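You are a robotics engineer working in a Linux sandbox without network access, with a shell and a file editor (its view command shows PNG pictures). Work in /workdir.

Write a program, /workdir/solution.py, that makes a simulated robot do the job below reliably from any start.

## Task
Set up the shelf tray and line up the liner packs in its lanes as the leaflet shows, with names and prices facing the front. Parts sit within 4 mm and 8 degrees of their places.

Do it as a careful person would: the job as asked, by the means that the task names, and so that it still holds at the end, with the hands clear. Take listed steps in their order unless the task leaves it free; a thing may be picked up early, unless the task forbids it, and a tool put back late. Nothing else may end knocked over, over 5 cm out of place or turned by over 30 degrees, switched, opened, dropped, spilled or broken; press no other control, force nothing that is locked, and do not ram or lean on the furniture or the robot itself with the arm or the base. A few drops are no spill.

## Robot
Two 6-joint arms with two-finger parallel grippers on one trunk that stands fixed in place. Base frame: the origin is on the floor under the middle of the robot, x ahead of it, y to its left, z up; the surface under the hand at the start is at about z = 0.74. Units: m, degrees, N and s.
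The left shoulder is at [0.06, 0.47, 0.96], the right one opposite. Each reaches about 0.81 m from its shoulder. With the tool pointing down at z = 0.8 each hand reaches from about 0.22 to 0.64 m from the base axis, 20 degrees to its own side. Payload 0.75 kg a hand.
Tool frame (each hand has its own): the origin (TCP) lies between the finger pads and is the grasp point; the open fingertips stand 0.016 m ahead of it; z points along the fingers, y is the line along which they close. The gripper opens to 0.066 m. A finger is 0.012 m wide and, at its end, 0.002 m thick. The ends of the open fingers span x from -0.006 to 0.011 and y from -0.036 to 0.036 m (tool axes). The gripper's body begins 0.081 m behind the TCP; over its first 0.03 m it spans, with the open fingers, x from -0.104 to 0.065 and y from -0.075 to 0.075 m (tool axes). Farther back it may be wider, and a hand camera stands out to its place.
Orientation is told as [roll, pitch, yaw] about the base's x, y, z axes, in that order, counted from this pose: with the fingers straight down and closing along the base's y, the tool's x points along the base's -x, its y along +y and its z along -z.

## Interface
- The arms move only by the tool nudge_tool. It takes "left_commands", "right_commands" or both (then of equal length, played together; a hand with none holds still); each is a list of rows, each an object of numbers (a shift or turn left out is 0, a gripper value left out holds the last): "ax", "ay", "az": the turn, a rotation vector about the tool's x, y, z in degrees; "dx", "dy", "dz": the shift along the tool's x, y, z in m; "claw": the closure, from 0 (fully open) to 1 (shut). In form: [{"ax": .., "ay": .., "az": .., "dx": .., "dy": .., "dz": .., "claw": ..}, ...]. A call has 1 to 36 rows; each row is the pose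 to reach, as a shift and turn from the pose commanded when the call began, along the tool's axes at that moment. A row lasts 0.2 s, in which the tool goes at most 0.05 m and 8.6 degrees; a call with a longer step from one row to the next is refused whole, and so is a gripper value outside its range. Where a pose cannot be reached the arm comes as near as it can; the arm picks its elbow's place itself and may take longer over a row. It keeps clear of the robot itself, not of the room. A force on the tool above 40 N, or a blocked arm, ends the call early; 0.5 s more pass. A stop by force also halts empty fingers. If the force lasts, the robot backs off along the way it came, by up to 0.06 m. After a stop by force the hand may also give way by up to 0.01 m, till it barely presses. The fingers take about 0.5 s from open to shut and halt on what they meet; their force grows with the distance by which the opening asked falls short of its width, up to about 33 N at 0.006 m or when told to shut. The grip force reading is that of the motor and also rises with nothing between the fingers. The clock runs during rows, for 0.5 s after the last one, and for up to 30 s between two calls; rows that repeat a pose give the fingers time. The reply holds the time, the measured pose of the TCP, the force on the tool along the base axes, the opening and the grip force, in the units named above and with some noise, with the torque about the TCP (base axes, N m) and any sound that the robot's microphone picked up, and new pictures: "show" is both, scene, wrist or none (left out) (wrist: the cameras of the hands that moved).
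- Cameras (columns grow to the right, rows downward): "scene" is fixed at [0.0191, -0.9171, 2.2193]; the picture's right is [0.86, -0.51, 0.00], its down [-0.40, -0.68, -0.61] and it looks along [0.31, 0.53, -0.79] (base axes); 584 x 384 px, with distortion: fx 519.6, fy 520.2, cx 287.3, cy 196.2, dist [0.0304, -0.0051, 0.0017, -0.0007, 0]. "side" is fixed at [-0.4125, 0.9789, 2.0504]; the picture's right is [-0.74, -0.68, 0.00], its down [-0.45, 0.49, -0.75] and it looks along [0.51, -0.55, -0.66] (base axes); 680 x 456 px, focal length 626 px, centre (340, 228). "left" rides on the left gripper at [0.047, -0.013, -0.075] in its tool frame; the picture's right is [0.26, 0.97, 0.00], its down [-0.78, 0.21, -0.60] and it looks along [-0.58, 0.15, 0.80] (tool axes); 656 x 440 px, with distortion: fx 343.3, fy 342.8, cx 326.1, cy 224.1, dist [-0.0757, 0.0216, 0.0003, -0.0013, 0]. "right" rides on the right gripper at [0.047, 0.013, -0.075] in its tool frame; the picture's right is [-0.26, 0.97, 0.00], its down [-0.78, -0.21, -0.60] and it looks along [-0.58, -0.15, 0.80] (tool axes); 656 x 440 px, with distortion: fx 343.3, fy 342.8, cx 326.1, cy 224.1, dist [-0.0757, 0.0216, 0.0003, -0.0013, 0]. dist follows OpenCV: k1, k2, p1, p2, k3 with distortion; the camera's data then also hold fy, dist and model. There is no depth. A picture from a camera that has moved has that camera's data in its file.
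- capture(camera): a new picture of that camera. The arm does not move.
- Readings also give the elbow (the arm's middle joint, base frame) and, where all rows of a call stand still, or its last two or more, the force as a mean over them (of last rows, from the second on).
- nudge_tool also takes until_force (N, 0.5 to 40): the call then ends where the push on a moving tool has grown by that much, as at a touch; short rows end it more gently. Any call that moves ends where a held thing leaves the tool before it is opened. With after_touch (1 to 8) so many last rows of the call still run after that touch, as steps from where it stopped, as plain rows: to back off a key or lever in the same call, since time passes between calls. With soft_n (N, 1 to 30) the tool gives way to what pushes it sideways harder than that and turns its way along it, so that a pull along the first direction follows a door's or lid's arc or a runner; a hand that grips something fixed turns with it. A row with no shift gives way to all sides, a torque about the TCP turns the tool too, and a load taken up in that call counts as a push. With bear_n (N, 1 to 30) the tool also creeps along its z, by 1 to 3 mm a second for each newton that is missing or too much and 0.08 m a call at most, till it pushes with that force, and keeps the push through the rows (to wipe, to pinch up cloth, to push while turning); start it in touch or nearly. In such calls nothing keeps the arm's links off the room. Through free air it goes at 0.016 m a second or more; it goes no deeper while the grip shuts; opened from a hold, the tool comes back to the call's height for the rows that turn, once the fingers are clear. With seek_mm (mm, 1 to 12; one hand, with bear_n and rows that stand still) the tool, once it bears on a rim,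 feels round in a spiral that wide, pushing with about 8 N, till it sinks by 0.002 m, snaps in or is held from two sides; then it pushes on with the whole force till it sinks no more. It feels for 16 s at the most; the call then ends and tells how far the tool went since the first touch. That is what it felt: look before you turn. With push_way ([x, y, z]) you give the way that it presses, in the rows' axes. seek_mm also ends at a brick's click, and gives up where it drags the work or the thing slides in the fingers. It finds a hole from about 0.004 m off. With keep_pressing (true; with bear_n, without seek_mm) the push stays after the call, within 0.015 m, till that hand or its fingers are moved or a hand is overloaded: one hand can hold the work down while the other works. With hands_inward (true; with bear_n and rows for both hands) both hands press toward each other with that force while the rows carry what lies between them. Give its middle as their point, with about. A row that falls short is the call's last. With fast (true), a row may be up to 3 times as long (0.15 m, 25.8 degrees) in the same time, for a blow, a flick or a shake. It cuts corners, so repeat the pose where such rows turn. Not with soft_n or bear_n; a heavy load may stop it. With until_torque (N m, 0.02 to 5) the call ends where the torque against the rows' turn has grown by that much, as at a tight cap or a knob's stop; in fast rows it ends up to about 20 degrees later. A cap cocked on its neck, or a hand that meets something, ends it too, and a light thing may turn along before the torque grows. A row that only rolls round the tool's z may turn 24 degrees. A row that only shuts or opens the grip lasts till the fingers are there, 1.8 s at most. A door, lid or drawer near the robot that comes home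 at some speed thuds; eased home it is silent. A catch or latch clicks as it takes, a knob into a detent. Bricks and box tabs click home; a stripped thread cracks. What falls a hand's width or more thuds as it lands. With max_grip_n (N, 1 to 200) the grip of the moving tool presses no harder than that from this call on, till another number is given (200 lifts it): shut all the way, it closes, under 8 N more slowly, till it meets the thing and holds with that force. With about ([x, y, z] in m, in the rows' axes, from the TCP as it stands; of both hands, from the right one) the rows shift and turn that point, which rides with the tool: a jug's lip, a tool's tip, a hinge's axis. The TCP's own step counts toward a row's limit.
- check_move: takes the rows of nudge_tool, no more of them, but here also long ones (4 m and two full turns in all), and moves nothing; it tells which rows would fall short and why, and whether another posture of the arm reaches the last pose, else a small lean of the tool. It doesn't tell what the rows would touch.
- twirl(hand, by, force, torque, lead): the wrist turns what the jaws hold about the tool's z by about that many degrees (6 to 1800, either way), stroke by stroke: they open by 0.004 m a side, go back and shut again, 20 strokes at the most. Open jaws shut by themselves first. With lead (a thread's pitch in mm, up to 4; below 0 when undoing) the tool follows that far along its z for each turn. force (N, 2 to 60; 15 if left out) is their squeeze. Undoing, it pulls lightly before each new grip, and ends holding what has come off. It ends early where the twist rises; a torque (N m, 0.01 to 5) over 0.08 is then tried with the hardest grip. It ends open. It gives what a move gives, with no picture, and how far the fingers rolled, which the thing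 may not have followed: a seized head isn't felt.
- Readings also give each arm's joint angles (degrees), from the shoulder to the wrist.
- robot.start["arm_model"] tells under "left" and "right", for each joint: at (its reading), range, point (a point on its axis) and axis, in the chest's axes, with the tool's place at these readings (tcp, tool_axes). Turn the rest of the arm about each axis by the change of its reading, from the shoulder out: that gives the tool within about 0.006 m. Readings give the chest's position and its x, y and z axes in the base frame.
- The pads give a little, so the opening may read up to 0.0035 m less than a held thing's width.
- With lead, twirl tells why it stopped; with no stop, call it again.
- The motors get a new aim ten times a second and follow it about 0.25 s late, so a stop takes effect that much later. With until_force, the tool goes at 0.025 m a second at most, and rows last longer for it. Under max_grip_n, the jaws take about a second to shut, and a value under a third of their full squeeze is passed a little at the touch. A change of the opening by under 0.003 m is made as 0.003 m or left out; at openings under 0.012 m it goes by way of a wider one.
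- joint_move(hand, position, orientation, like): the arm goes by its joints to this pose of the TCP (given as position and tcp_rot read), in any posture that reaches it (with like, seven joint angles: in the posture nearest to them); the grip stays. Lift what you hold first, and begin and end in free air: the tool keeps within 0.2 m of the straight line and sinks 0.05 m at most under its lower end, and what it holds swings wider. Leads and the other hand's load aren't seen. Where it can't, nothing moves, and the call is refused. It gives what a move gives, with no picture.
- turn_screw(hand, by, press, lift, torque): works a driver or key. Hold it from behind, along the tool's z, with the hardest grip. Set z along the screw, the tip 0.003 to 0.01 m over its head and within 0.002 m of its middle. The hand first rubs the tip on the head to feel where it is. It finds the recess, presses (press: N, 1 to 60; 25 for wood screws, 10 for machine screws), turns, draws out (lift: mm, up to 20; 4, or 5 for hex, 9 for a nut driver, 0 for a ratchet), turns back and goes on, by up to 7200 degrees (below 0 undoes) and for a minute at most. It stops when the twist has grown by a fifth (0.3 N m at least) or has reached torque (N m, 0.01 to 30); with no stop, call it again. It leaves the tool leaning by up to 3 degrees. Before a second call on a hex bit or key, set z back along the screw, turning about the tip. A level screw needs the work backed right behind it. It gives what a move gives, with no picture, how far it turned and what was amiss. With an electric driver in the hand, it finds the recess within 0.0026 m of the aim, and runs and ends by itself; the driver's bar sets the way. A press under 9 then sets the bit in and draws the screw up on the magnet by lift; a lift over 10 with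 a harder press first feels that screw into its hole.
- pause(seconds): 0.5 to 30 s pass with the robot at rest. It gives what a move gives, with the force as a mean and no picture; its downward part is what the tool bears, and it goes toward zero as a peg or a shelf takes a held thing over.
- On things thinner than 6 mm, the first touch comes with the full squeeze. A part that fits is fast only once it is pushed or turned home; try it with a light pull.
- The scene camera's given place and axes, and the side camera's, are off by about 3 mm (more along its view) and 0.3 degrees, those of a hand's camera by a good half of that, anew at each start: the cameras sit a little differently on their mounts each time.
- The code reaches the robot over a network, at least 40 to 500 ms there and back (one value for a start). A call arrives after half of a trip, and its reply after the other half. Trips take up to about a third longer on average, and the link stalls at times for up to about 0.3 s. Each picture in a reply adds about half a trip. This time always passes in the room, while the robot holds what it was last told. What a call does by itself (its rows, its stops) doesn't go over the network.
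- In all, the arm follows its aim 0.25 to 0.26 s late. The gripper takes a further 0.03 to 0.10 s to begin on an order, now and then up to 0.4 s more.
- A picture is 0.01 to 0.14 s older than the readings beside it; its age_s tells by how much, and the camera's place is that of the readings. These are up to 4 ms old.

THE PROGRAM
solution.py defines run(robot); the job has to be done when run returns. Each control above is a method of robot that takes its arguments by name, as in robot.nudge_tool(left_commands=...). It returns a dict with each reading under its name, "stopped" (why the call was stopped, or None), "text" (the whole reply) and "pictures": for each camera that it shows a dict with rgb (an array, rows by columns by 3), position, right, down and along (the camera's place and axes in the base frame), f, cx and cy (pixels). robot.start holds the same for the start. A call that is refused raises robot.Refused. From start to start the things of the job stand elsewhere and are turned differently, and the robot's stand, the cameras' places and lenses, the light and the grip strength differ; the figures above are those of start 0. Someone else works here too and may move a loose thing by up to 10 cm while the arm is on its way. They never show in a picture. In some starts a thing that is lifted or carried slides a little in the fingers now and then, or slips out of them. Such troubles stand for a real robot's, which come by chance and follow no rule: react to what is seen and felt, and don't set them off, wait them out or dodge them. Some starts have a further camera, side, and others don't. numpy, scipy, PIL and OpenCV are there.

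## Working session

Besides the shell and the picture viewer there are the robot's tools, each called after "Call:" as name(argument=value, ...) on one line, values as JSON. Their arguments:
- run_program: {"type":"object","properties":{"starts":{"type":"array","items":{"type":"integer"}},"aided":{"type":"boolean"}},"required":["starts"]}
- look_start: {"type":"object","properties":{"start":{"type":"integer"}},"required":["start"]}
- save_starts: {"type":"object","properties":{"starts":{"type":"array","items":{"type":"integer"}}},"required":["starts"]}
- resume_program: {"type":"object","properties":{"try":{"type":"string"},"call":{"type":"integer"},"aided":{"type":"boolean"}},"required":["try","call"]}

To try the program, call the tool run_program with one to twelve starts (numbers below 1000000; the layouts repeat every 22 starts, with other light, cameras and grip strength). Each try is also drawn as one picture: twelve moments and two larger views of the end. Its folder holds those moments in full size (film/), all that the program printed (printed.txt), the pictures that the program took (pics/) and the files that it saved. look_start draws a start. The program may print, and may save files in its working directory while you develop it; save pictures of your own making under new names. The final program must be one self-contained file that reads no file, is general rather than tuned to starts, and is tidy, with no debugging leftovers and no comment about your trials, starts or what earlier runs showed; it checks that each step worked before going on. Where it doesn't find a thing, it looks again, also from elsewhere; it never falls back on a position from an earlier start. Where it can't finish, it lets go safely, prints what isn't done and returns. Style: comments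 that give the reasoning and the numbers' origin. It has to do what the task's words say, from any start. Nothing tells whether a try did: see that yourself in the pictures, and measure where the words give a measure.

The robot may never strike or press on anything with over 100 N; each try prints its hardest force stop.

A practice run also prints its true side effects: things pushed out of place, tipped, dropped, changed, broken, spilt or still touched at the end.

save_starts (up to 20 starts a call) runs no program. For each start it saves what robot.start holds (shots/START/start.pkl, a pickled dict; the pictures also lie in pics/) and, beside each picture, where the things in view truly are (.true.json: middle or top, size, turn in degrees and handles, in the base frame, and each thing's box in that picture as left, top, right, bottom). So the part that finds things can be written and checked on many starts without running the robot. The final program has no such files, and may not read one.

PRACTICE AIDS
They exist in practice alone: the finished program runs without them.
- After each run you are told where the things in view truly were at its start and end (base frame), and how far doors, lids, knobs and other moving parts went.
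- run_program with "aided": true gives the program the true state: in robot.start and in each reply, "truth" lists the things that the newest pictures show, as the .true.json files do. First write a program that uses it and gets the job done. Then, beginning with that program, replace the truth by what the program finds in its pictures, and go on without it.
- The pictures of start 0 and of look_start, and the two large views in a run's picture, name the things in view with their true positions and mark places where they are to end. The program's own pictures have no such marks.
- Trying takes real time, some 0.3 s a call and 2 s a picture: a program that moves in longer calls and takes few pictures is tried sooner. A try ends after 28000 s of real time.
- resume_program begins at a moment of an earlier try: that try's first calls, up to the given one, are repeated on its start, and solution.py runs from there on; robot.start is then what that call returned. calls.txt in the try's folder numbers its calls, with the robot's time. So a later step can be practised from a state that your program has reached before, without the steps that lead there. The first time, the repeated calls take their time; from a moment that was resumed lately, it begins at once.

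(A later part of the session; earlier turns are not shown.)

```bash
cd /workdir; cat src/f_arm.py
```

```text
# ---------------------------------------------------------------- the arms

# The arms' build, as in robot.start["arm_model"]. Joint angles (degrees) are counted alike for both arms.
SHOULDER = np.array([0.06, 0.47, 0.96])
UPPER, FORE, HAND, BEND = 0.30594, 0.3, 0.1997, 11.31
FLANGE = np.array([[0.0, 0, 1], [0, 1, 0], [-1, 0, 0]])
# Inside the joints' ranges. An elbow straighter than 39 degrees turns the joints' friction into a force reading
# near the 40 N stop, and a wrist straighter than 18 is close to its singular pose.
LOW = np.array([-120, -70, 39, -110, 18, -165])
HIGH = np.array([120, 66, 140, 110, 118, 165])
SLACK = np.array([8, 4, 8, 8, 7, 8])    # how far a move that was planned inside these limits may still pass them
LIFT = 85 * MM          # carries a part's underside over the tallest one, the 70 mm back plate
# Spread of what the readings don't know: joint zeros (degrees), the shoulder's place (m) and lean (degrees),
# sag of joints 2 to 5 (degrees per N m), lengths of upper arm and forearm, and the fingers' place (m).
UNKNOWN = np.r_[[2.5] * 6, [7 * MM] * 3, [0.3] * 2, [0.3] * 4, [1.5 * MM] * 5]
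RANDOM = np.random.default_rng(0)


class Stuck(Exception):
    """A step that can't be done."""


def chain(side, q, stretch=(0, 0)):
    """The poses of upper arm, forearm and tool; the links run along their x."""
    upper = pose(turn(Z, q[0]) @ turn(Y, q[1] + BEND - 90), SHOULDER * (1, side, 1))
    fore = upper @ pose(turn(Y, q[2] - BEND), (UPPER + stretch[0]) * X)
    wrist = pose(turn(X, q[3]) @ turn(Y, q[4]) @ turn(X, q[5]) @ FLANGE, (FORE + stretch[1]) * X)
    return upper, fore, fore @ wrist @ shift(z=HAND)


def solve(side, T):
    """Joint angles for one tool pose or an array of them; out of reach, the elbow comes out straight."""
    x, y, z = (T[..., :3, k] for k in range(3))
    w = T[..., :3, 3] - HAND * z - SHOULDER * (1, side, 1)
    swing, d = np.arctan2(w[..., 1], w[..., 0]), np.linalg.norm(w, axis=-1)
    bend = np.arccos(np.clip((d * d - UPPER ** 2 - FORE ** 2) / (2 * UPPER * FORE), -1, 1))
    lean = np.arccos(w[..., 2] / d) - np.arctan2(FORE * np.sin(bend), UPPER + FORE * np.cos(bend))
    ahead = np.stack([np.sin(lean + bend) * np.cos(swing), np.sin(lean + bend) * np.sin(swing), np.cos(lean + bend)], -1)
    across = np.stack([-np.sin(swing), np.cos(swing), 0 * swing], -1)
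    q = [swing, lean - BEND * DEG, bend + BEND * DEG,
         np.arctan2((across * z).sum(-1), (np.cross(across, ahead) * z).sum(-1)),
         np.arccos(np.clip((ahead * z).sum(-1), -1, 1)), np.arctan2((ahead * y).sum(-1), -(ahead * x).sum(-1))]
    return np.stack(q, -1) / DEG


def levers(side, q):
    """How far out the elbow, the wrist and the tool's direction bear on joints 2 to 5 under gravity."""
    upper, fore, tool = chain(side, q)
    axes = np.array([upper[:3, 1], upper[:3, 1], fore[:3, 0], fore[:3, :3] @ turn(X, q[3])[:, 1]])
    return axes @ np.cross(Z, [UPPER * upper[:3, 0], FORE * fore[:3, 0], tool[:3, 2]]).T


def true_pose(side, q, errors):
    zero, place, lean, sag, stretch, tip = np.split(errors, [6, 9, 11, 15, 17])
    # Torque (N m) from about 1 kg each of upper arm, forearm and hand.
    torque = (levers(side, q) * [(24, 14, 0.8), (0, 14, 0.8), (0, 0, 0.8), (0, 0, 0.8)]).sum(1)
    shoulder = shift(*SHOULDER * (1, side, 1))
    stand = shoulder @ pose(turn(np.r_[lean, 0], 1), place) @ inv(shoulder)
    return stand @ chain(side, q + zero + np.r_[0, sag * torque, 0], stretch)[2] @ shift(*tip)


def play(side, q):
    """Where each joint comes to rest from its command: the middle, and how far it trails that either way.

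    Gravity sets the middle and friction the trail, which grows with the shoulder's load (fitted to slow sweeps).
    """
    arms = levers(side, q)
    load = arms[0] @ (1, 0.75, 0.07) - 0.4
    return (np.array([0, 1.33 + 3.2 * load, 0.45, 0.5 * arms[2, 2], -0.08 + 0.6 * arms[3, 2], 0]),
            np.array([0.16, 1.15 + 1.9 * load, 0.43, 0.17, 0.28, 0.18]))


class Arm:
    """An arm that is steered by where its tool truly is."""

    def __init__(self, robot, name):
        self.robot, self.name, self.side = robot, name, 1 if name == "left" else -1
        self.errors, self.doubt = np.zeros(len(UNKNOWN)), np.diag(UNKNOWN ** 2)
        self.tool, self.mount = Frame(np.eye(4)), camera_mount(self.side)
        self.bias = np.zeros((2, 6))        # what play() misses of the middle and of the trail
        self.drag = np.zeros(6)             # how far a load holds the joints back
        self.other, self.claw, self.stop = None, 0.0, None
        self.whim = 0       # chance in the choice of poses, so that a step that failed is tried another way
        self.held, self.origin = None, None     # the part in the fingers, and where it stood
        self.read(robot.start)
        self.command, self.command_known = self.q, False
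        self.lens = self.view(robot.start["pictures"][name])
        # The place given with a picture is that of the readings, but for a fixed shift in the base frame.
        self.camera_shift = camera_pose(robot.start["pictures"][name])[:3, 3] - (chain(self.side, self.q)[2] @ self.mount)[:3, 3]

    def read(self, reply):
        for arm in filter(None, (self, self.other)):
            R = Rotation.from_euler("xyz", reply[arm.name + "_tcp_rot"], degrees=True).as_matrix() @ DOWN
            arm.gap = reply[arm.name + "_finger_gap"]
            arm.read_pose(pose(R, reply[arm.name + "_position"]))

    def read_pose(self, T):
        self.q = solve(self.side, T)
        self.tool.T = self.pose_at(self.q)

    def pose_at(self, q):
        return true_pose(self.side, q, self.errors)

    def joints(self, T):
        """The joint readings at which the tool truly has this pose."""
        wanted = solve(self.side, T)
        q = wanted - self.errors[:6]
        for _ in range(3):
            q = q + (wanted - solve(self.side, self.pose_at(q)) + 180) % 360 - 180
        return q

    def strain(self, T):
        """A cost for each of an array of tool poses: low with room to spare, infinite beyond the limits."""
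        q = solve(self.side, shift(*-self.errors[6:9]) @ T) - self.errors[:6]
        room = np.minimum(q - LOW, HIGH - q)
        cost = 2 * (np.maximum(1 - room / (10, 6, 14, 20, 15, 25), 0) ** 2).sum(-1)
        # The wrist keeps off the trunk, and the hand's body off the robot's stand (check_move: x 0.175, z 0.86).
        wrist = T[..., :3, 3] - HAND * T[..., :3, 2]
        x, _, z = np.moveaxis(T[..., :3, :3] @ box((-115, 65), (-75, 75), (-125, -81)).T + T[..., :3, 3:], -2, 0)
        clear = (np.hypot(wrist[..., 0], wrist[..., 1]) > 0.22) & ((x > 0.185) | (z > 0.885)).all(-1)
        return np.where((room.min(-1) > 0) & clear, cost + self.whim * RANDOM.random(cost.shape), np.inf)

    def hand(self, T=None, gap=None):
        """The hand as things, now or at another pose: both fingertips, both knuckles, the body."""
        tool, gap = Frame(self.tool.T if T is None else T), self.gap if gap is None else gap
        fingers = [Frame(shift(y=s * gap / 2), tool, FINGERS[s][k]) for k in (0, 1) for s in (-1, 1)]
        return fingers + [Frame(np.eye(4), tool, BODY)]

    def limbs(self, q=None):
        """The whole arm as things, with what it holds."""
        q = self.q if q is None else q
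        T = self.pose_at(q)
        things = self.hand(T) + [Frame(link, None, LINK) for link in chain(self.side, q)[:2]]
        return things + ([Frame(T @ self.held.T, None, self.held.shape)] if self.held else [])

    # ------------------------------------------------------------ seeing

    def picture(self):
        """A new picture. Its camera data update the pose, since the wrist creeps a little after a move."""
        picture = self.robot.capture(camera=self.name)["pictures"][self.name]
        self.read_pose(shift(*-self.camera_shift) @ camera_pose(picture) @ inv(camera_mount(self.side)))
        return picture

    def view(self, picture=None):
        view = View(picture or self.picture(), Frame(self.mount, Frame(self.tool.T)))
        view.hide(self.hand()[:4])
        return view

    def fit_mount(self, pictures):
        """Finds the camera's place on the hand from the open fingers, which stay sharp in the pictures' mean."""
        mean = dict(pictures[0], rgb=np.mean([p["rgb"] for p in pictures], 0))
        view, hand = View(mean, Frame(camera_mount(self.side))), self.hand(np.eye(4), OPEN)
        view.hide([Frame(finger.T, None, Shape([(finger.shape.corners[:8], "robot")])) for finger in hand[2:4]])
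        backdrop = Frame(np.eye(4), None, Shape([(box((-3e3, 3e3), (-3e3, 3e3), (500, 510)), "mat")], 9.0))
        good = Fit(view, hand[:2], hand[:2] + [backdrop], view.frame, spread(1.4, 0.12), least=0.5).good
        self.mount = view.frame.T
        return good

    def learn(self, picture, q, tray, scene):
        """Improves the estimate of the arm's errors from a picture of the tray (a Kalman filter's step)."""
        self.tool.T = T = self.pose_at(q)
        view = self.view(picture)
        G = np.array([difference(T, true_pose(self.side, q, self.errors + 1e-3 * e)) / (1e-3 * e.sum())
                      for e in np.diag(UNKNOWN)]).T
        prior = G @ self.doubt @ G.T + spread(0.2, 0.04)
        fit = Fit(view, [tray], scene, view.frame.parent, prior, least=0.7)
        good = fit.good and fit.count > 120
        if good:
            gain = self.doubt @ G.T @ np.linalg.inv(prior)
            change = gain @ fit.moved
            self.errors = self.errors + change
            # A twentieth of the change stays in doubt, as the step is only linear.
            self.doubt = self.doubt - gain @ (prior - fit.covariance) @ gain.T + np.diag((change / 20) ** 2)
        self.tool.T = self.pose_at(self.q)
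        return good

    # ------------------------------------------------------------ moving

    def jump(self, q):
        """Moves by joint_move, after which the commanded pose is known exactly. For free air only."""
        T = chain(self.side, q)[2]
        angles = Rotation.from_matrix(T[:3, :3] @ DOWN).as_euler("xyz", degrees=True)
        like = np.insert(q * (-self.side, 1, 1, -self.side, 1, -self.side), 2, 0)
        reply = self.robot.joint_move(hand=self.name, position=T[:3, 3].tolist(), orientation=angles.tolist(),
                                      like=like.tolist())
        self.read(reply)
        self.command, self.command_known = (self.q, False) if reply["stopped"] else (q, True)

    def send(self, commands, **options):
        """Plays joint commands as rows of nudge_tool. Returns whether all of them ran."""
        rows, at = [], self.command
        for command in commands:
            x = difference(chain(self.side, at)[2], chain(self.side, command)[2])
            n = int(max(np.linalg.norm(x[:3]) / 0.04, np.linalg.norm(x[3:]) / (7.5 * DEG))) + 1     # a row's limits
            rows += list(np.linspace(at, command, n + 1)[1:])
            at = command
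        for first in range(0, len(rows), 36):
            start, part = chain(self.side, self.command)[2], rows[first:first + 36]
            steps = [difference(start, chain(self.side, q)[2]) / (1, 1, 1, DEG, DEG, DEG) for q in part]
            plain = [dict(zip(("dx", "dy", "dz", "ax", "ay", "az"), x.tolist()), claw=self.claw) for x in steps]
            reply = self.robot.nudge_tool(**{self.name + "_commands": plain}, **options)
            self.read(reply)
            self.command, self.stop = part[-1], reply["stopped"]
            if self.stop:       # the next rows count from where the tool has come to rest
                self.command, self.command_known = self.q, False
                return False
            if any("out of reach" in key for key in reply):
                self.command, self.command_known = self.q - play(self.side, self.q)[0], False
                raise Stuck(f"the {self.name} arm falls short")
        return True

    def follow(self, path, learn=True):
        """Leads the joints through these readings, each commanded beyond its aim by the play of its direction."""
        moves = np.abs(path - self.q).max(0) > (0.05, 0.08, 0.1, 0.15, 0.15, 0.15)      # else not worth a move
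        q, commands = self.q, []
        for aim in np.where(moves, path, self.q):
            way = np.sign(aim - q)
            middle, trail = play(self.side, aim)
            middle = middle + self.drag + self.bias[0]
            lag = middle - way * (trail + self.bias[1])
            commands += [aim - lag] if commands else [q - lag, aim - lag]       # takes up the play before moving
            q = aim
        # The last row puts each command in the middle of its play, where the joint neither creeps nor is jogged.
        if not self.send(commands + commands[-1:] * 2 + [q - middle]):
            return False
        if learn:       # slowly, since most of a single miss is chance
            self.bias += 0.07 * np.clip(self.q - q, -0.4, 0.4) * [np.abs(way), -way]
        return True

    def line(self, T, pace=15 * MM, learn=True):
        """Moves the tool straight to a pose, by pace a row."""
        start, x = self.tool.T, difference(self.tool.T, T)
        n = int(max(np.linalg.norm(x[:3]) / pace, np.linalg.norm(x[3:]) / (5 * DEG))) + 1
        path = np.array([self.joints(start @ step(x * (k + 1) / n)) for k in range(n)])
        if (np.minimum(path - LOW, HIGH - path) < np.minimum(np.minimum(self.q - LOW, HIGH - self.q) - 1, -SLACK)).any():
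            raise Stuck(f"the {self.name} arm doesn't reach")
        return self.follow(path, learn)

    def miss(self, T, points):
        """How far points that ride with the tool (tool axes) are from where they would be with the tool at T."""
        return apply(self.tool.T, points) - apply(T, points)

    def settle(self, T, points, within, pace=15 * MM):
        """Moves to a pose in free air and corrects until the points are within that distance, seen from above."""
        for _ in range(5):
            self.line(T, pace)
            miss = self.miss(T, points)
            blocked = self.stop or miss[:, 2].max() > 9 * MM       # free moves end up to 6 mm high
            if blocked or (np.linalg.norm(miss[:, :2], axis=1).max() < within and np.abs(miss[:, 2]).max() < 2 * within):
                break
        return not self.stop and np.linalg.norm(miss, axis=1).max() < 4 * within

    def rise(self):
        """Lifts the fingertips, and what they hold, straight up until they are over all parts."""
        for _ in range(4):      # friction in the joints can stop a move
            lowest = min(apply(thing.world(), thing.shape.corners)[:, 2].min()
                         for thing in filter(None, self.hand()[:2] + [self.held]))
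            if lowest > MAT_TOP + LIFT - 10 * MM:
                return
            self.line(shift(z=MAT_TOP + LIFT - lowest) @ self.tool.T)
        raise Stuck(f"the {self.name} hand doesn't come up")

    def grips(self, part):
        """Whether the opening fits the part: a 3 mm plate reads 1.9 mm, and empty fingers 0."""
        return max(part.thickness - 8 * MM, 0.8 * MM) < self.gap < part.thickness + 8 * MM

    def open(self, gap):
        self.claw = float(np.clip(1 - gap / OPEN, 0, 1))
        self.send([self.command] * 2)

    def shut(self, force):
        self.claw = 1.0
        self.send([self.command] * 4, max_grip_n=force)
```

```bash
cd /workdir; sed -n 1,340p src/g_job.py
```

```text
# ---------------------------------------------------------------- grips and places

PULL = 122 * MM         # brings the back slot within reach and leaves the tray's middle 45 mm inside the mat's edge
# The space over the mat and round it in which loose parts may stand, seen or not.
CROWD = Shape([(box((-270, 175), (-530, 530), (0, 66)), "film")], 1.0)
IN_STAND = spread((3, 2, 0.2), (2, 0.1, 1))
# A plate in the tray stands on its floor, in the slot or 6 mm beside it, or else has an end up on a rail.
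ON_FLOOR, ON_RAIL = spread((2, 3, 0.5), (4, 0.2, 0.7)), spread((2, 2, 5), (4, 4, 0.7))
TRAY_STILL, TRAY_MOVED = spread((1, 1, 0.4), (0.1, 0.1, 0.3)), spread((40, 40, 0.4), (0.1, 0.1, 5))
# How far the fingers reach down a part: 20 mm as a rule, so that it stays in them if it slides a little. They are
# wedges, 2 mm thick plus 0.44 of the depth, and have 8 mm between packs, 14 behind the fence and 12 behind a ticket.
DEPTHS = {"back plate": 24 * MM, "fence": 14 * MM, "plain ticket": 14 * MM, "rose ticket": 14 * MM}
SHALLOW = 9 * MM
# How far the fingers open to let go: 4 mm at the crowded front, and 3 more for a pack, which springs back by that.
RELEASE = {"back plate": 11 * MM, "divider": 11 * MM, "plain pack": 6 * MM, "rose pack": 6 * MM}
STOP = 5                    # setting a part down on its way costs as much as an awkward grip
FIRM, GENTLE = 200, 15      # N: the full squeeze for plates; less for the soft packs


def grip(point, tilt, lean=0, flip=0):
    """The tool with its fingertips at a point, closing along y; tilt turns it about y, lean about x."""
    return pose(turn(Y, tilt) @ turn(X, lean) @ turn(Z, flip) @ DOWN, point) @ shift(*-TIP)


def grips(part, shallow=False):
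    """Ways to take a part by its faces, with their costs.

    The hand tilts along the part, and holds a plate off centre, where the reach needs it. For a pack that is out
    of reach otherwise, the hand also leans across it.
    """
    depth = SHALLOW if shallow else DEPTHS.get(part.kind, 20 * MM)
    offsets = (-0.4, -0.3, -0.15, 0, 0.15, 0.3, 0.4) if part.length > 0.1 else (0,)
    leans = (0, -15, 15, -25, 25) if part.is_pack and not shallow else (0,)
    found = []
    for offset, tilt, lean, flip in itertools.product(offsets, range(-48, 49, 6), leans, (0, 180)):
        G = grip((offset * part.length, 0, part.height - depth - part.thickness / 2 * np.sin(abs(lean) * DEG)), tilt, lean, flip)
        # With the camera's side of the hand down, it would see the part at a grazing angle.
        found.append((G, (tilt / 35) ** 2 + 8 * offset ** 2 + abs(lean) / 3 + 3 * max(-G[2, 0], 0)))
    return map(np.array, zip(*found))


class Place(Frame):
    """Where a part belongs in the tray, and the part that is meant for it."""

    def __init__(self, tray, kind, x, y, yaw=-90):
        super().__init__(flat(x * MM, y * MM, FLOOR * MM, yaw), tray)
        self.kind, self.part = kind, None
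        # A pack is set down ahead of its place, where the fingers have room, but 4 mm short of the fence's rail.
        self.entry = shift(y=-min(12, x - PACK_X[-1] + 6) * MM * kind.endswith("pack"))
        # The fence goes in leaning forward, as its slot allows, which keeps the rear finger off the packs.
        if kind == "fence":
            self.entry = pose(turn(X, 6), 3 * MM * Z)

    def poses(self, entry=np.eye(4)):
        """Unprinted plates go in either way round."""
        printed = self.kind.endswith(("pack", "ticket"))
        return [self.world() @ entry @ flat(0, 0, 0, yaw) for yaw in ((0,) if printed else (0, 180))]

    def offset(self, part):
        """Shift and turn from the place to a part."""
        return min((difference(T, part.world()) for T in self.poses()), key=lambda x: abs(x[5]))

    def filled(self, shift_mm=2.8, turn_deg=7):
        """Inside the 4 mm and 8 degrees asked for by what a picture may err; a plate has to be down at both ends."""
        if self.part is None:
            return False
        x = self.offset(self.part)
        return (np.linalg.norm(x[:2]) < shift_mm * MM and np.linalg.norm(x[3:]) < turn_deg * DEG
                and x[2] + abs(x[4]) * self.part.length / 2 < 5 * MM)


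def leaflet_steps(tray):
    """The places in the leaflet's order. Lanes fill from the back; the plain one is on the robot's left."""
    places = [Place(tray, "back plate", BACK_X, 0)]
    places += [Place(tray, "divider", (BACK_X + FENCE_X) / 2, y, 0) for y in (LANE, 0, -LANE)]
    lanes = (("plain", LANE / 2), ("rose", -LANE / 2))
    places += [Place(tray, name + " pack", x, y) for name, y in lanes for x in PACK_X]
    places += [Place(tray, "fence", FENCE_X, 0)]
    return places + [Place(tray, name + " ticket", TICKET_X, y) for name, y in lanes]


# Camera orientations to choose from: every direction from 42 degrees up, and every roll about it.
AIM = unit(np.array([0, -0.17, 1]))     # the clearest part of the picture, just above the fingertips
SIGHTS = np.array([turn(Z, azimuth) @ turn(Y, 90 + elevation) @ turn(Z, roll) @ turn(X, -9.6)
                   for azimuth in range(0, 360, 20) for elevation in (84, 70, 56, 42) for roll in range(0, 360, 30)])


# ---------------------------------------------------------------- the job

class Job:
    def __init__(self, robot):
        self.robot = robot
        self.arms = [Arm(robot, "left"), Arm(robot, "right")]
        self.arms[0].other, self.arms[1].other = self.arms[::-1]
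        self.tray = Frame(np.eye(4), None, tray_shape())
        self.mat = Frame(np.eye(4), self.tray, mat_shape())
        self.crowd = Frame(np.eye(4), self.mat, CROWD)
        self.parts, self.places = [], leaflet_steps(self.tray)
        self.home = None            # where the tray stood
        self.lost_at = None         # where a part was last known before it went missing

    def things(self, but=None):
        """Everything that stands on the table."""
        held = [arm.held for arm in self.arms]
        return [self.tray, self.mat] + [p for p in self.parts if p is not but and p not in held]

    def scene(self, arm):
        """Everything that an arm's camera may have in view."""
        return [self.tray, self.mat] + self.parts + arm.other.limbs()[:7]

    # ------------------------------------------------------------ going about

    def path(self, arm, goal):
        """A clear way in joint space: straight if possible, else bowed up and back by shoulder and elbow."""
        things, other = self.things() + [self.crowd], arm.other.limbs()

        def room(q):
            limbs = arm.limbs(q)
            return min(clearance(limbs, things, 12 * MM), clearance(limbs, other, 42 * MM) - 30 * MM)

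        needed = min(room(arm.q), room(goal)) - 2 * MM
        for bow in ((0, 0), (-3, 0), (-6, 0), (-10, 0), (-15, 10), (-30, 25), (-45, 35), (-65, 45)):
            u = np.linspace(0, 1, int(max(np.abs(goal - arm.q).max() / 5, -bow[0] / 2)) + 3)[1:, None]
            u = (1 - np.cos(np.pi * u)) / 4 + u / 2         # eases in and out
            path = arm.q + (goal - arm.q) * u + np.sin(np.pi * u) * np.r_[0, bow, 0, 0, 0]
            path[:-1] = np.clip(path[:-1], LOW - 4, HIGH + 4)
            if all(room(q) >= needed for q in path[:-1]):
                return path
        return None

    def travel(self, arm, goal):
        """Takes an arm over the parts to these joint angles. Ends early if what it holds slips out."""
        arm.rise()
        for _ in range(4):
            if not arm.command_known:
                arm.jump(arm.q - play(arm.side, arm.q)[0])
            path = self.path(arm, goal)
            if path is None and not self.parked(arm.other):
                self.park(arm.other)
                path = self.path(arm, goal)
            if path is None:
                break
            if arm.follow(path) or self.dropped(arm):
                return
        raise Stuck(f"the {arm.name} arm finds no way")

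    def rest(self, arm):
        return solve(arm.side, pose(DOWN, (0.3, 0.5 * arm.side, 1.03)))

    def parked(self, arm):
        return np.abs(arm.q - self.rest(arm)).max() < 6

    def park(self, arm):
        if not self.parked(arm):
            self.travel(arm, self.rest(arm))

    def dropped(self, arm):
        """Notes it if the held part has left the fingers."""
        lost = arm.held is not None and (not arm.grips(arm.held) or "left the tool" in (arm.stop or ""))
        if lost:
            self.forget(arm.held)
        return lost

    def forget(self, part):
        self.lost_at = np.r_[part.world()[:2, 3], MAT_TOP + 35 * MM]
        self.parts.remove(part)
        for place in self.places:
            if place.part is part:
                place.part = None
        for arm in self.arms:
            if arm.held is part:
                arm.held = None

    # ------------------------------------------------------------ looking

    def viewpoint(self, arm, points, distance, dislike, avoid=(), keep_off=()):
        """Joint angles from which the camera sees most of the points; dislike rates the directions of sight."""
        rotations, farther = np.tile(SIGHTS, (3, 1, 1)), np.repeat((0, 0.3, 0.7), len(SIGHTS))
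        sights = rotations @ AIM
        eyes = points.mean(0) - sights * distance * (1 + farther[:, None])
        tools = np.tile(np.eye(4), (len(eyes), 1, 1))
        tools[:, :3, :3], tools[:, :3, 3] = rotations, eyes
        tools = tools @ inv(arm.mount)
        cost = arm.strain(tools) + dislike(sights) + 1.4 * farther + np.abs(solve(arm.side, tools) - arm.q).max(1) / 300
        for eye in avoid:
            cost += 2 * np.exp(-((eyes - eye) ** 2).sum(1) / 0.07 ** 2)
        rotations, eyes, tools, cost = (a[cost < np.inf] for a in (rotations, eyes, tools, cost))
        other = arm.other.limbs()[:7] + list(keep_off)
        seen = arm.lens.shows(arm.lens.pixels((points - eyes[:, None]) @ rotations))
        for k, point in enumerate(points):
            seen[:, k] &= cast(self.parts + other, point, eyes - point)[0] > 1
        for k in np.argsort(cost + 4 * (1 - seen.mean(1))):
            q = arm.joints(tools[k])
            limbs = arm.limbs(q)
            if (clearance(limbs, other + arm.other.limbs()[7:], 0.06) >= 0.06
                    and clearance(limbs, self.things() + [self.crowd], 0.03) >= 0.03):
                return q
        raise Stuck(f"the {arm.name} camera finds no viewpoint")

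    def look(self, arm, *aim, **limits):
        if arm.claw:
            arm.open(OPEN)
        self.travel(arm, self.viewpoint(arm, *aim, **limits))
        return arm.view()

    def tray_points(self):
        """Places on the tray's rim and rails, whose outlines tell where it is."""
        return apply(self.tray.T, np.r_[box((-140, -70, 0, 70, 140), (-102, 102), (FLOOR,)),
                                        box((-140, -100, 120), (-50, 0, 50), (RAIL_TOP,))])

    def locate_tray(self):
        """A first estimate from whichever camera shows the tray. From here on it defines where things are."""
        for arm in self.arms:
            arm.jump(self.rest(arm))
        for camera in ("scene", "side"):
            if camera in self.robot.start["pictures"]:
                if find_tray(View(self.robot.capture(camera=camera)["pictures"][camera]), self.tray, self.things()):
                    return
        for y, arm in itertools.product((0.1, -0.05), self.arms):
            arm.jump(solve(arm.side, pose(DOWN, (0.32, y * arm.side, 1.05))))
            found = find_tray(arm.view(), self.tray, self.things())
            arm.jump(self.rest(arm))
            if found:
                return
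        raise Stuck("the tray isn't to be seen")

    def calibrate(self, arm):
        """The readings are off by up to 12 mm and 6 degrees; pictures of the tray from varied postures mend that."""
        self.park(arm.other)
        used, eyes = 0, []
        for batch in range(3):
            shots = []
            for k in range(6 if batch else 8):
                # Round the arm's side of the tray, steeply and flatly in turn.
                way = turn(Z, -arm.side * (0, 75, 30, 110)[k % 4]) @ turn(Y, (45, 80, 62)[k % 3]) @ X
                self.travel(arm, self.viewpoint(arm, self.tray_points(), 0.25, lambda s: 8 * (1 - s @ way), avoid=eyes))
                shots.append((arm.picture(), arm.q))
                eyes.append(apply(arm.tool.T, arm.mount[:3, 3]))
            if used or arm.fit_mount([picture for picture, _ in shots]):
                used += sum(arm.learn(*shot, self.tray, self.scene(arm)) for shot in shots)
            if used >= 6:
                return
        raise Stuck(f"the {arm.name} camera doesn't make out the tray")

    def see_tray(self, view, arm):
        return any(Fit(view, [self.tray], self.scene(arm), self.tray, prior, least=0.65).good
                   for prior in (TRAY_STILL, TRAY_STILL * (5, 5, 1, 1, 1, 5) * (5, 5, 1, 1, 1, 5), TRAY_MOVED))

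    def base_under(self, T):
        return self.tray if np.abs(apply(inv(self.tray.T), T[:3, 3])[:2] / (0.146, 0.102)).max() < 1 else self.mat

    def measure(self, view, arm, part):
        """Moves a part to where a picture shows it. Returns whether it is there."""
        scene, in_tray = self.scene(arm), self.base_under(part.world()) is self.tray
        if part.is_pack and part is arm.held:       # its print tells where its top is, but hardly how it is tilted
            return fit_print(view, part, scene, spread((2, 0.05, 2), 0.02)) > 0
        if part.is_pack:        # for the same reason it is first stood upright, so that errors don't add up
            T = part.world()
            part.put(flat(*T[:2, 3], MAT_TOP + FLOOR * MM * in_tray, yaw_of(T)), part.parent)
            return fit_print(view, part, scene, ON_MAT) > 0
        priors = (ON_FLOOR, ON_RAIL) if in_tray else (IN_STAND,)
        if part is arm.other.held:      # it can slide along the fingers and swing about the line between them
            x, y, z = apply(inv(pose(part.T[:3, :3], TIP - 4 * MM * Z)), part.T[:3, 3])
            lever = np.eye(6)
            lever[:3, 3:] = [[0, z, -y], [-z, 0, x], [y, -x, 0]]
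            priors = [lever @ spread((slide, 1.2, slide), (1.2, swing, 0.5)) @ lever.T for slide, swing in ((2, 2), (6, 10))]
        return any(Fit(view, [part], scene, part, prior).good for prior in priors)

    def views_of(self, arm, part, keep_off=()):
        """Pictures of a part from up to three viewpoints that suit it; with the tray, if it is in or over that."""
        heights = (1,) if part.is_pack else (0.3, 1)
        marks = box((-0.5, -0.4, -0.2, 0, 0.2, 0.4, 0.5), (-0.4, 0.4), heights) * (part.length, part.thickness, part.height) / MM
        points, distance, eyes = apply(part.world(), marks), 0.18 + part.length / 3, []
        if self.base_under(part.world()) is self.tray:
            points, distance = np.r_[points, self.tray_points()], max(distance + 0.03, 0.26)

        def dislike(sights):
            # Packs from above; plates obliquely, so that both face and line show; tickets from their printed side.
            across = sights @ part.world()[:3, 1]
            across = across if part.kind.endswith("ticket") else np.abs(across)
            return 4 * (1 + sights[:, 2]) if part.is_pack else 16 * (across - 0.45) ** 2 + 4 * (sights[:, 2] + 0.75) ** 2

        for _ in range(3):
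            view = self.look(arm, points, distance, dislike, avoid=eyes, keep_off=keep_off)
            eyes.append(view.eye())
            yield view

    def check(self, arm, part, views=()):
        """Measures a part in these views or in new ones. A part that is in none of them is forgotten.

        A part in the tray is measured against the tray in the same picture, so that the arm's errors drop out.
        """
        seen = False
        for view in itertools.chain(views, self.views_of(arm, part)):
            sure = part.parent is not self.tray or self.see_tray(view, arm)
            if (sure or not seen) and self.measure(view, arm, part):
                seen = True
                if sure:
                    break
        if not seen:
            self.forget(part)
        return seen

    def missing(self):
        return [kind for kind in KINDS if sum(p.kind == kind for p in self.parts) < sum(p.kind == kind for p in self.places)]

    def survey(self):
        """Looks over the mat and the table round it until all parts are known; first where one went missing."""
        beside = [(x, y * side) for x, y in ((10, 250), (60, 320), (-70, 300), (60, 200)) for side in (1, -1)]
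        around = [(x, y) for x in (-200, -50, 100) for y in (-440, -300, -150, 0, 150, 300, 440)]
        spots = [apply(self.mat.world(), np.array([x, y, 35]) * MM) for x, y in beside + around]
        if self.lost_at is not None:
            spots = [self.lost_at] * 2 + sorted(spots, key=lambda s: np.linalg.norm(s - self.lost_at))[:14]
        for packs in (True, False):
            for k, spot in enumerate(spots):
                wanted = [kind for kind in self.missing() if kind.endswith("pack") == packs]
                if not wanted:
                    break
                arm = self.arms[bool(spot[1] < 0)]
                # Packs show best from above; plates obliquely, from the outside and from the robot's side in turn.
                way = -Z if packs else turn(Z, -arm.side * (55, 80, 15)[k // 2 % 3]) @ turn(Y, 56) @ X
                view = self.look(arm, spot + box((-110, 0, 110), (-70, 0, 70), (0,)), 0.25 if packs else 0.3,
                                 lambda sights: 25 * (1 - sights @ way))
                for part in find_packs(view, self.things()[:2]) if packs else find_plates(view, self.scene(arm), wanted):
                    if not packs or all(np.linalg.norm(difference(p.world(), part.T)[:2]) > 0.04 for p in self.parts if p.is_pack):
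                        part.put(part.T, self.tray if self.base_under(part.T) is self.tray else None)
                        self.parts.append(part)
        self.lost_at = None

    # ------------------------------------------------------------ planning

    def fits(self, arm, part, T, G, gap, room=-2 * MM):
        """Whether the hand fits round a part at T. The fingertips need this room, or may brush a neighbour."""
        hand, things, own = arm.hand(T @ G, gap), self.things(but=part), [Frame(T, None, part.shape)]
        return (clearance(hand[2:4], things, 4 * MM) >= 4 * MM and clearance(hand[4:], things + own, 6 * MM) >= 6 * MM
                and clearance(hand[:2], things, 2 * MM) > room)

    def effort(self, arm, tools):
```

```bash
cd /workdir; sed -n 340,700p src/g_job.py
```

```text
    def effort(self, arm, tools):
        return arm.strain(tools) + arm.strain(shift(z=LIFT) @ tools)

    def stops(self, part, place):
        """Free places where a part can be set down on its way, to be taken anew or by the other hand."""
        if part.is_pack:
            poses = [self.tray.T @ flat(-70 * MM, y * MM, FLOOR * MM, -90) for y in (LANE / 2, -LANE / 2)]
            poses += [self.mat.world() @ flat(x * MM, y * MM, 0, yaw) for x in (-115, -10) for y in (175, 275, 375)
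                      for yaw in (-90, 0, 180)]
        else:
            poses = [T for p in self.places if p is not place and KINDS[p.kind][0] == KINDS[part.kind][0] for T in p.poses()]
        others = [p for p in self.parts if p is not part]
        return [T for T in poses if clearance([Frame(T, None, part.shape)], others) > (5 * MM if part.is_pack else 1 * MM)
                and np.linalg.norm(T[:3, 3] - part.world()[:3, 3]) > 0.02]

    def plan(self, part, place):
        """The first leg of the cheapest way to the place, over at most two stops: (cost, arm, grip, destination)."""
        G, cost = grips(part)
        goals = place.poses(place.entry)
        poses = [part.world()] + goals + self.stops(part, place)
        effort = np.array([[self.effort(arm, T @ G) for arm in self.arms] for T in poses])
        checked = set()

        def leg(a, b):
            """The cheapest arm and grip from one pose to another. Room for the hand is only checked for the best."""
            while True:
                total = effort[a] + effort[b] + cost
                i, k = np.unravel_index(total.argmin(), total.shape)
                new = [p for p in (b, a) if (p, k) not in checked]
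                if not new or total[i, k] == np.inf:
                    return total[i, k], self.arms[i], G[k], poses[b]
                checked.add((new[0], k))
                gap = OPEN if abs(G[k][2, 1]) > 0.2 else part.thickness + 3 * MM       # a leaning hand opens wide
                if not self.fits(self.arms[i], part, poses[new[0]], G[k], gap):
                    effort[new[0], :, k] = np.inf

        # Cost from each pose on to the end, working back from the place.
        onward = {b: 0 for b in range(1, 1 + len(goals))}
        best = (np.inf, None, None, None)
        for stops in range(3):
            for b in sorted(onward, key=onward.get):
                if onward[b] < best[0]:
                    first = leg(0, b)
                    best = min(best, (first[0] + onward[b],) + first[1:], key=lambda option: option[0])
            if best[0] < STOP * (stops + 1) or stops == 2:
                break
            near = sorted(onward, key=onward.get)[:4]
            for a in range(1 + len(goals), len(poses)):
                if np.isfinite(effort[0] + effort[a]).any() or not stops:
                    onward[a] = min([onward.get(a, np.inf)] + [leg(a, b)[0] + onward[b] + STOP for b in near if b != a])
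        return best

    # ------------------------------------------------------------ moving the tray

    def drag_tray(self, goal, handles, squeeze):
        """Slides the tray to a pose with the hand at one of these tool poses (tray frame), watched by the other."""
        start = self.tray.T
        cost = np.array([self.effort(arm, start @ handles) + self.effort(arm, goal @ handles) for arm in self.arms])
        cost += 3 * (1 + handles[:, 2, 2])
        for i, k in zip(*np.unravel_index(np.argsort(cost, None), cost.shape)):
            arm, G = self.arms[i], handles[k]
            if cost[i, k] == np.inf:
                raise Stuck("the tray is out of reach")
            if clearance(arm.hand(start @ G, 0.03)[2:], self.things(), 4 * MM) >= 4 * MM:
                break
        self.park(arm.other)
        arm.open(24 * MM if squeeze else OPEN)
        self.travel(arm, arm.joints(shift(z=LIFT) @ start @ G))
        swept = arm.limbs(arm.joints(start @ G)) + arm.limbs(arm.joints(goal @ G))
        self.check_tray(arm.other, swept)
        beside = self.tray.T @ shift(0 if squeeze else -8 * MM) @ G
        arm.settle(shift(z=0.02) @ beside, TIP[None], 1 * MM)
        if arm.settle(beside, TIP[None], 1.5 * MM, pace=8 * MM):
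            if squeeze:
                arm.shut(FIRM)
            # The pushing hand can't take back an overshoot, so it covers ever less of what is left, with a look between.
            for short in (0, 0) if squeeze else (0.06, 0.025, 0.01, 0.004, 0.0015, 0.0005, 0.0005):
                if np.linalg.norm(difference(self.tray.T, goal)[:2]) > short + (4 * MM if squeeze else 0.5 * MM):
                    if not self.drag(arm, goal @ shift(-short), G):
                        break
                    self.check_tray(arm.other, swept, again=True)
                    G = inv(self.tray.T) @ arm.tool.T
                    G[2, 3] = handles[k][2, 3]
            # Take the strain out of the arm before letting go.
            arm.drag = np.zeros(6)
            arm.send([arm.q - play(arm.side, arm.q)[0]] * 2)
        if squeeze:
            arm.open(24 * MM)
        else:
            arm.line(shift(-5 * MM) @ arm.tool.T)
        arm.line(shift(z=LIFT) @ arm.tool.T)
        self.check_tray(arm.other, swept, again=True)

    def drag(self, arm, goal, G):
        """Leads the tray with the tool at G in it. Its friction holds the soft joints back, which is made up for."""
        start, way = self.tray.T, difference(self.tray.T, goal)
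        legs = int(np.linalg.norm(way[:3]) / 0.025) + 1
        for share in np.arange(1, legs + 1) / legs:
            aim = start @ step(way * share) @ G
            if not arm.line(aim, pace=8 * MM, learn=False):
                break
            arm.drag += np.clip(0.7 * (arm.q - arm.joints(aim)), -1.5, 1.5)
        T = arm.tool.T @ inv(G)
        self.tray.T = flat(*T[:2, 3], MAT_TOP, yaw_of(T))
        return not arm.stop

    def check_tray(self, arm, keep_off=(), again=False):
        """Measures the tray from up to three viewpoints; again, first from where the camera is."""
        eyes = []
        for k in range(-again, 3):
            view = arm.view() if k < 0 else self.look(arm, self.tray_points(), 0.27, lambda s: 3 * (1 + s[:, 2]),
                                                      avoid=eyes, keep_off=keep_off)
            if self.see_tray(view, arm):
                return
            eyes.append(view.eye())
        raise Stuck("the tray isn't to be seen")

    def pull_tray(self):
        """No hand reaches the back slot where the tray stands, so it is drawn nearer by the middle divider's rails."""
        goal = self.home @ shift(-PULL)
        handles = np.array([grip((-0.1, 0, 9 * MM), tilt, 0, flip) for tilt in (-16, -22, -28) for flip in (0, 180)])
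        for _ in range(3):
            if np.abs(difference(goal, self.tray.T) / (0.008, 0.012, 1, 1, 1, 5 * DEG)).max() < 1:
                return
            self.drag_tray(goal, handles, squeeze=True)
        raise Stuck("the tray doesn't come nearer")

    def push_tray(self):
        """Both open fingertips against the front rails push the tray back to where it stood, without turning it."""
        handles = np.array([grip((-0.149, 0, 6 * MM), tilt, 0, flip) for tilt in (-4, -8, -12, -16) for flip in (0, 180)])
        for _ in range(4):
            if difference(self.home, self.tray.T)[0] > -2 * MM:
                return
            self.drag_tray(self.home, handles, squeeze=False)
        raise Stuck("the tray doesn't go back")

    # ------------------------------------------------------------ moving a part

    def grasp(self, arm, part, G):
        """Closes the fingers on a part. Returns whether it is between them; if not, the hand is up again."""
        self.park(arm.other)
        if arm.claw:
            arm.open(OPEN)
        # Someone may have moved it meanwhile. From over the grip, the camera sees a pack well but a plate edge on.
        if part.is_pack:
            self.travel(arm, arm.joints(shift(z=LIFT) @ part.world() @ G))
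        if not (part.is_pack and self.measure(arm.view(), arm, part) or self.check(arm, part)):
            return False
        T = part.world() @ G
        self.travel(arm, arm.joints(shift(z=LIFT) @ T))
        gaps = (OPEN, 62 * MM, 58 * MM, 54 * MM) if part.is_pack else (24 * MM, 14 * MM, 8 * MM)
        gap = next((gap for gap in gaps if self.fits(arm, part, part.world(), G, gap, room=1.5 * MM)), gaps[-1])
        arm.open(gap)
        play_left = min(max((gap - part.thickness) / 4, 1 * MM), 2 * MM)
        there = arm.settle(shift(z=part.height - apply(G, TIP)[2] + 10 * MM) @ T, TIP[None], play_left)
        if there and part.is_pack:
            there = self.measure(arm.view(), arm, part) and np.linalg.norm(difference(T, part.world() @ G)[:3]) < 5 * MM
        there = there and arm.settle(T, TIP[None], 1.5 * MM, pace=8 * MM)
        held = inv(arm.tool.T) @ part.world()
        if there:
            arm.shut(GENTLE if part.is_pack else FIRM)
        if not (there and arm.grips(part)):
            arm.open(gap)
            arm.rise()
            return False
        # The fingers turn the part's faces square to them and centre it, but tip a pack by only a fifth of their lean.
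        normal = unit(G[1, :3] * (0.8, 1, 0.8))
        held = shift(*TIP) @ pose(turn(np.cross(held[:3, 1], normal), 1 / DEG)) @ shift(*-TIP) @ held
        held[1, 3] += (TIP - held[:3, 3]) @ normal / normal[1]
        arm.origin = part.world()
        part.T, part.parent, part.shape, arm.held = held, arm.tool, SHAPES[part.kind, False], part
        return True

    def put(self, arm, part, goal):
        """Sets the held part down at a pose in the tray or on the mat, and lets go."""
        base, watcher = self.base_under(goal), arm.other
        goal = Frame(inv(base.world()) @ goal, base)

        def tool(height):
            return shift(z=height) @ goal.world() @ inv(part.T)

        def watched(views):
            """The other hand's camera measures the tray, and a held plate against it."""
            return any(self.see_tray(view, watcher) and self.measure(view, watcher, part) for view in views)

        self.travel(arm, arm.joints(tool(LIFT)))
        low = arm.limbs(arm.joints(tool(0)))[:7]
        for attempt in range(6):
            if arm.held is None or self.dropped(arm):
                return
            if part.is_pack:
                view = arm.view()
                if base is self.tray and not self.see_tray(view, arm) and attempt:
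                    self.check_tray(watcher, low)
                self.measure(view, arm, part)
                arm.settle(tool(0.07), part.ends(), 1.5 * MM)
            elif attempt % 3 == 0:
                arm.line(tool(0.035))
                watched(self.views_of(watcher, part, low))
            arm.settle(tool(0.017), part.ends(), 0.7 * MM, pace=8 * MM)
            if self.dropped(arm):
                return
            arm.line(tool(-1.5 * MM), pace=4 * MM, learn=False)
            if self.dropped(arm):
                return
            if not part.is_pack:
                watched([watcher.view()])
            # On a rail a plate would stand 12 mm high, and beside one 6 mm to the side.
            miss = np.abs(arm.miss(tool(0), part.ends()) @ goal.world()[:3, :3]).max(0)
            if miss[2] < 7 * MM and (part.is_pack or miss[1] < 3 * MM):
                return self.release(arm, part, goal.world())
            arm.line(tool(LIFT if part.is_pack else 0.022))
        raise Stuck(f"the {part.kind} doesn't go down")

    def release(self, arm, part, T):
        """Lets go of a part that should now stand at T, and looks where it does."""
        arm.open(arm.gap + RELEASE.get(part.kind, 4 * MM))
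        arm.held = None
        part.put(T, self.tray if self.base_under(T) is self.tray else None)
        arm.line(shift(z=0.024) @ arm.tool.T, pace=5 * MM, learn=False)
        arm.line(shift(z=LIFT - 0.024) @ arm.tool.T)
        arm.rise()
        if part.is_pack:
            self.check(arm, part)
        else:
            self.check(arm.other, part, [arm.other.view()])

    def slide(self, place):
        """Shifts a pack the last millimetres, held by its top only: a deeper finger has no room behind it."""
        part = place.part
        G, cost = grips(part, shallow=True)
        cost = np.array([cost + self.effort(arm, part.world() @ G) + self.effort(arm, place.world() @ G) for arm in self.arms])
        i, k = np.unravel_index(cost.argmin(), cost.shape)
        if cost[i, k] == np.inf:
            raise Stuck(f"the {part.kind} is out of reach")
        # The way to go was measured against the tray; where it starts, the hand's own camera tells best.
        arm, way = self.arms[i], inv(part.world()) @ place.world()
        if self.grasp(arm, part, G[k]):
            goal = place.world()
            if np.linalg.norm(difference(goal, arm.origin @ way)[:2]) < 5 * MM:
                goal[:2, 3] = (arm.origin @ way)[:2, 3]
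            arm.settle(shift(z=1 * MM) @ goal @ inv(part.T), part.ends(), 0.7 * MM, pace=4 * MM)
            self.release(arm, part, part.world())

    def carry(self, place):
        """Takes the part that is meant for a place, or else the handiest one, a leg of its way there."""
        taken = [p.part for p in self.places]
        choice = [place.part] if place.part else [p for p in self.parts if p.kind == place.kind and p not in taken]
        if not choice:
            self.lost_at = self.mat.world()[:3, 3]
            raise Stuck(f"no {place.kind} is to be seen")
        (cost, arm, G, goal), part = min(((self.plan(p, place), p) for p in choice), key=lambda option: option[0][0])
        if cost == np.inf:
            raise Stuck(f"the {place.kind} is out of reach")
        place.part, goal = part, inv(self.tray.T) @ goal
        if self.grasp(arm, part, G):
            arm.line(shift(z=0.02) @ arm.tool.T, pace=6 * MM, learn=False)      # slowly out of the stand
            if not self.dropped(arm):
                arm.line(shift(z=LIFT - 0.02) @ arm.tool.T)
            if not self.dropped(arm):
                self.put(arm, part, self.tray.T @ goal)

    def free_hands(self):
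        """After a step that failed: sets down what is held, if need be right below, and lifts the hands."""
        for arm in self.arms:
            if arm.held and not self.dropped(arm):
                try:
                    self.put(arm, arm.held, arm.origin)
                except (Stuck, self.robot.Refused):
                    if arm.held:
                        arm.line(shift(z=MAT_TOP - arm.held.world()[2, 3]) @ arm.tool.T, pace=5 * MM, learn=False)
                        arm.open(min(arm.gap + 10 * MM, OPEN))
                        self.forget(arm.held)
            arm.rise()

    def insist(self, action, *arguments):
        """Does a step; if it gets stuck, frees the hands and tries it twice more, in other poses."""
        for whim in (0, 1.5, 4):
            for arm in self.arms:
                arm.whim = whim
            try:
                return action(*arguments)
            except (Stuck, self.robot.Refused) as error:
                trouble = error
                self.free_hands()
        raise trouble

    def fill(self, place):
        """Brings a part to its place and sees that it sits there."""
        slides = 0
        for _ in range(10):
            # A pack that has been slid gets one more go if it is over 1.8 mm off, while there is room to work.
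            if place.filled(1.8 if slides == 1 else 2.8):
                return
            if self.lost_at is not None:
                self.survey()
            if place.kind.endswith("pack") and place.filled(25, 15):
                slides += 1
                self.slide(place)
            else:
                self.carry(place)
        if not place.filled():
            raise Stuck(f"the {place.kind} doesn't come to sit in its place")

    def complete(self, places):
        """Fills places in their order, then looks them over, since a hand may have brushed what was in before."""
        for _ in range(3):
            for place in places:
                self.insist(self.fill, place)
            self.insist(self.inspect, places)
            if all(place.filled() for place in places):
                return
        raise Stuck("some parts don't stay in their places")

    def inspect(self, places):
        """Measures the parts anew, but for the dividers, which the packs hide and hem in."""
        arm = self.arms[bool(self.tray.T[1, 3] < 0)]
        self.park(arm.other)
        self.check_tray(arm)
        for place in places:
            if place.part and place.kind != "divider":
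                self.check(arm, place.part)

    def prepare(self):
        self.locate_tray()
        self.home = self.tray.T
        self.mat.put(self.tray.T @ shift(2 * MM))
        for arm in self.arms:
            self.insist(self.calibrate, arm)
        self.insist(self.survey)

    def assemble(self):
        self.prepare()
        self.insist(self.pull_tray)
        self.complete(self.places[:-3])
        self.insist(self.push_tray)     # by its front rails, while these are still empty
        self.complete(self.places)


def run(robot):
    job = Job(robot)
    try:
        job.assemble()
    except (Stuck, robot.Refused) as trouble:
        print(f"Not finished: {trouble}.")
    try:
        job.free_hands()
        for arm in job.arms:
            job.park(arm)
    except (Stuck, robot.Refused) as trouble:
        print(f"The hands aren't back at rest: {trouble}.")
    open_places = [place.kind for place in job.places if not place.filled()]
    print(f"Not in place: {', '.join(open_places)}." if open_places else "All parts are in their places.")
```

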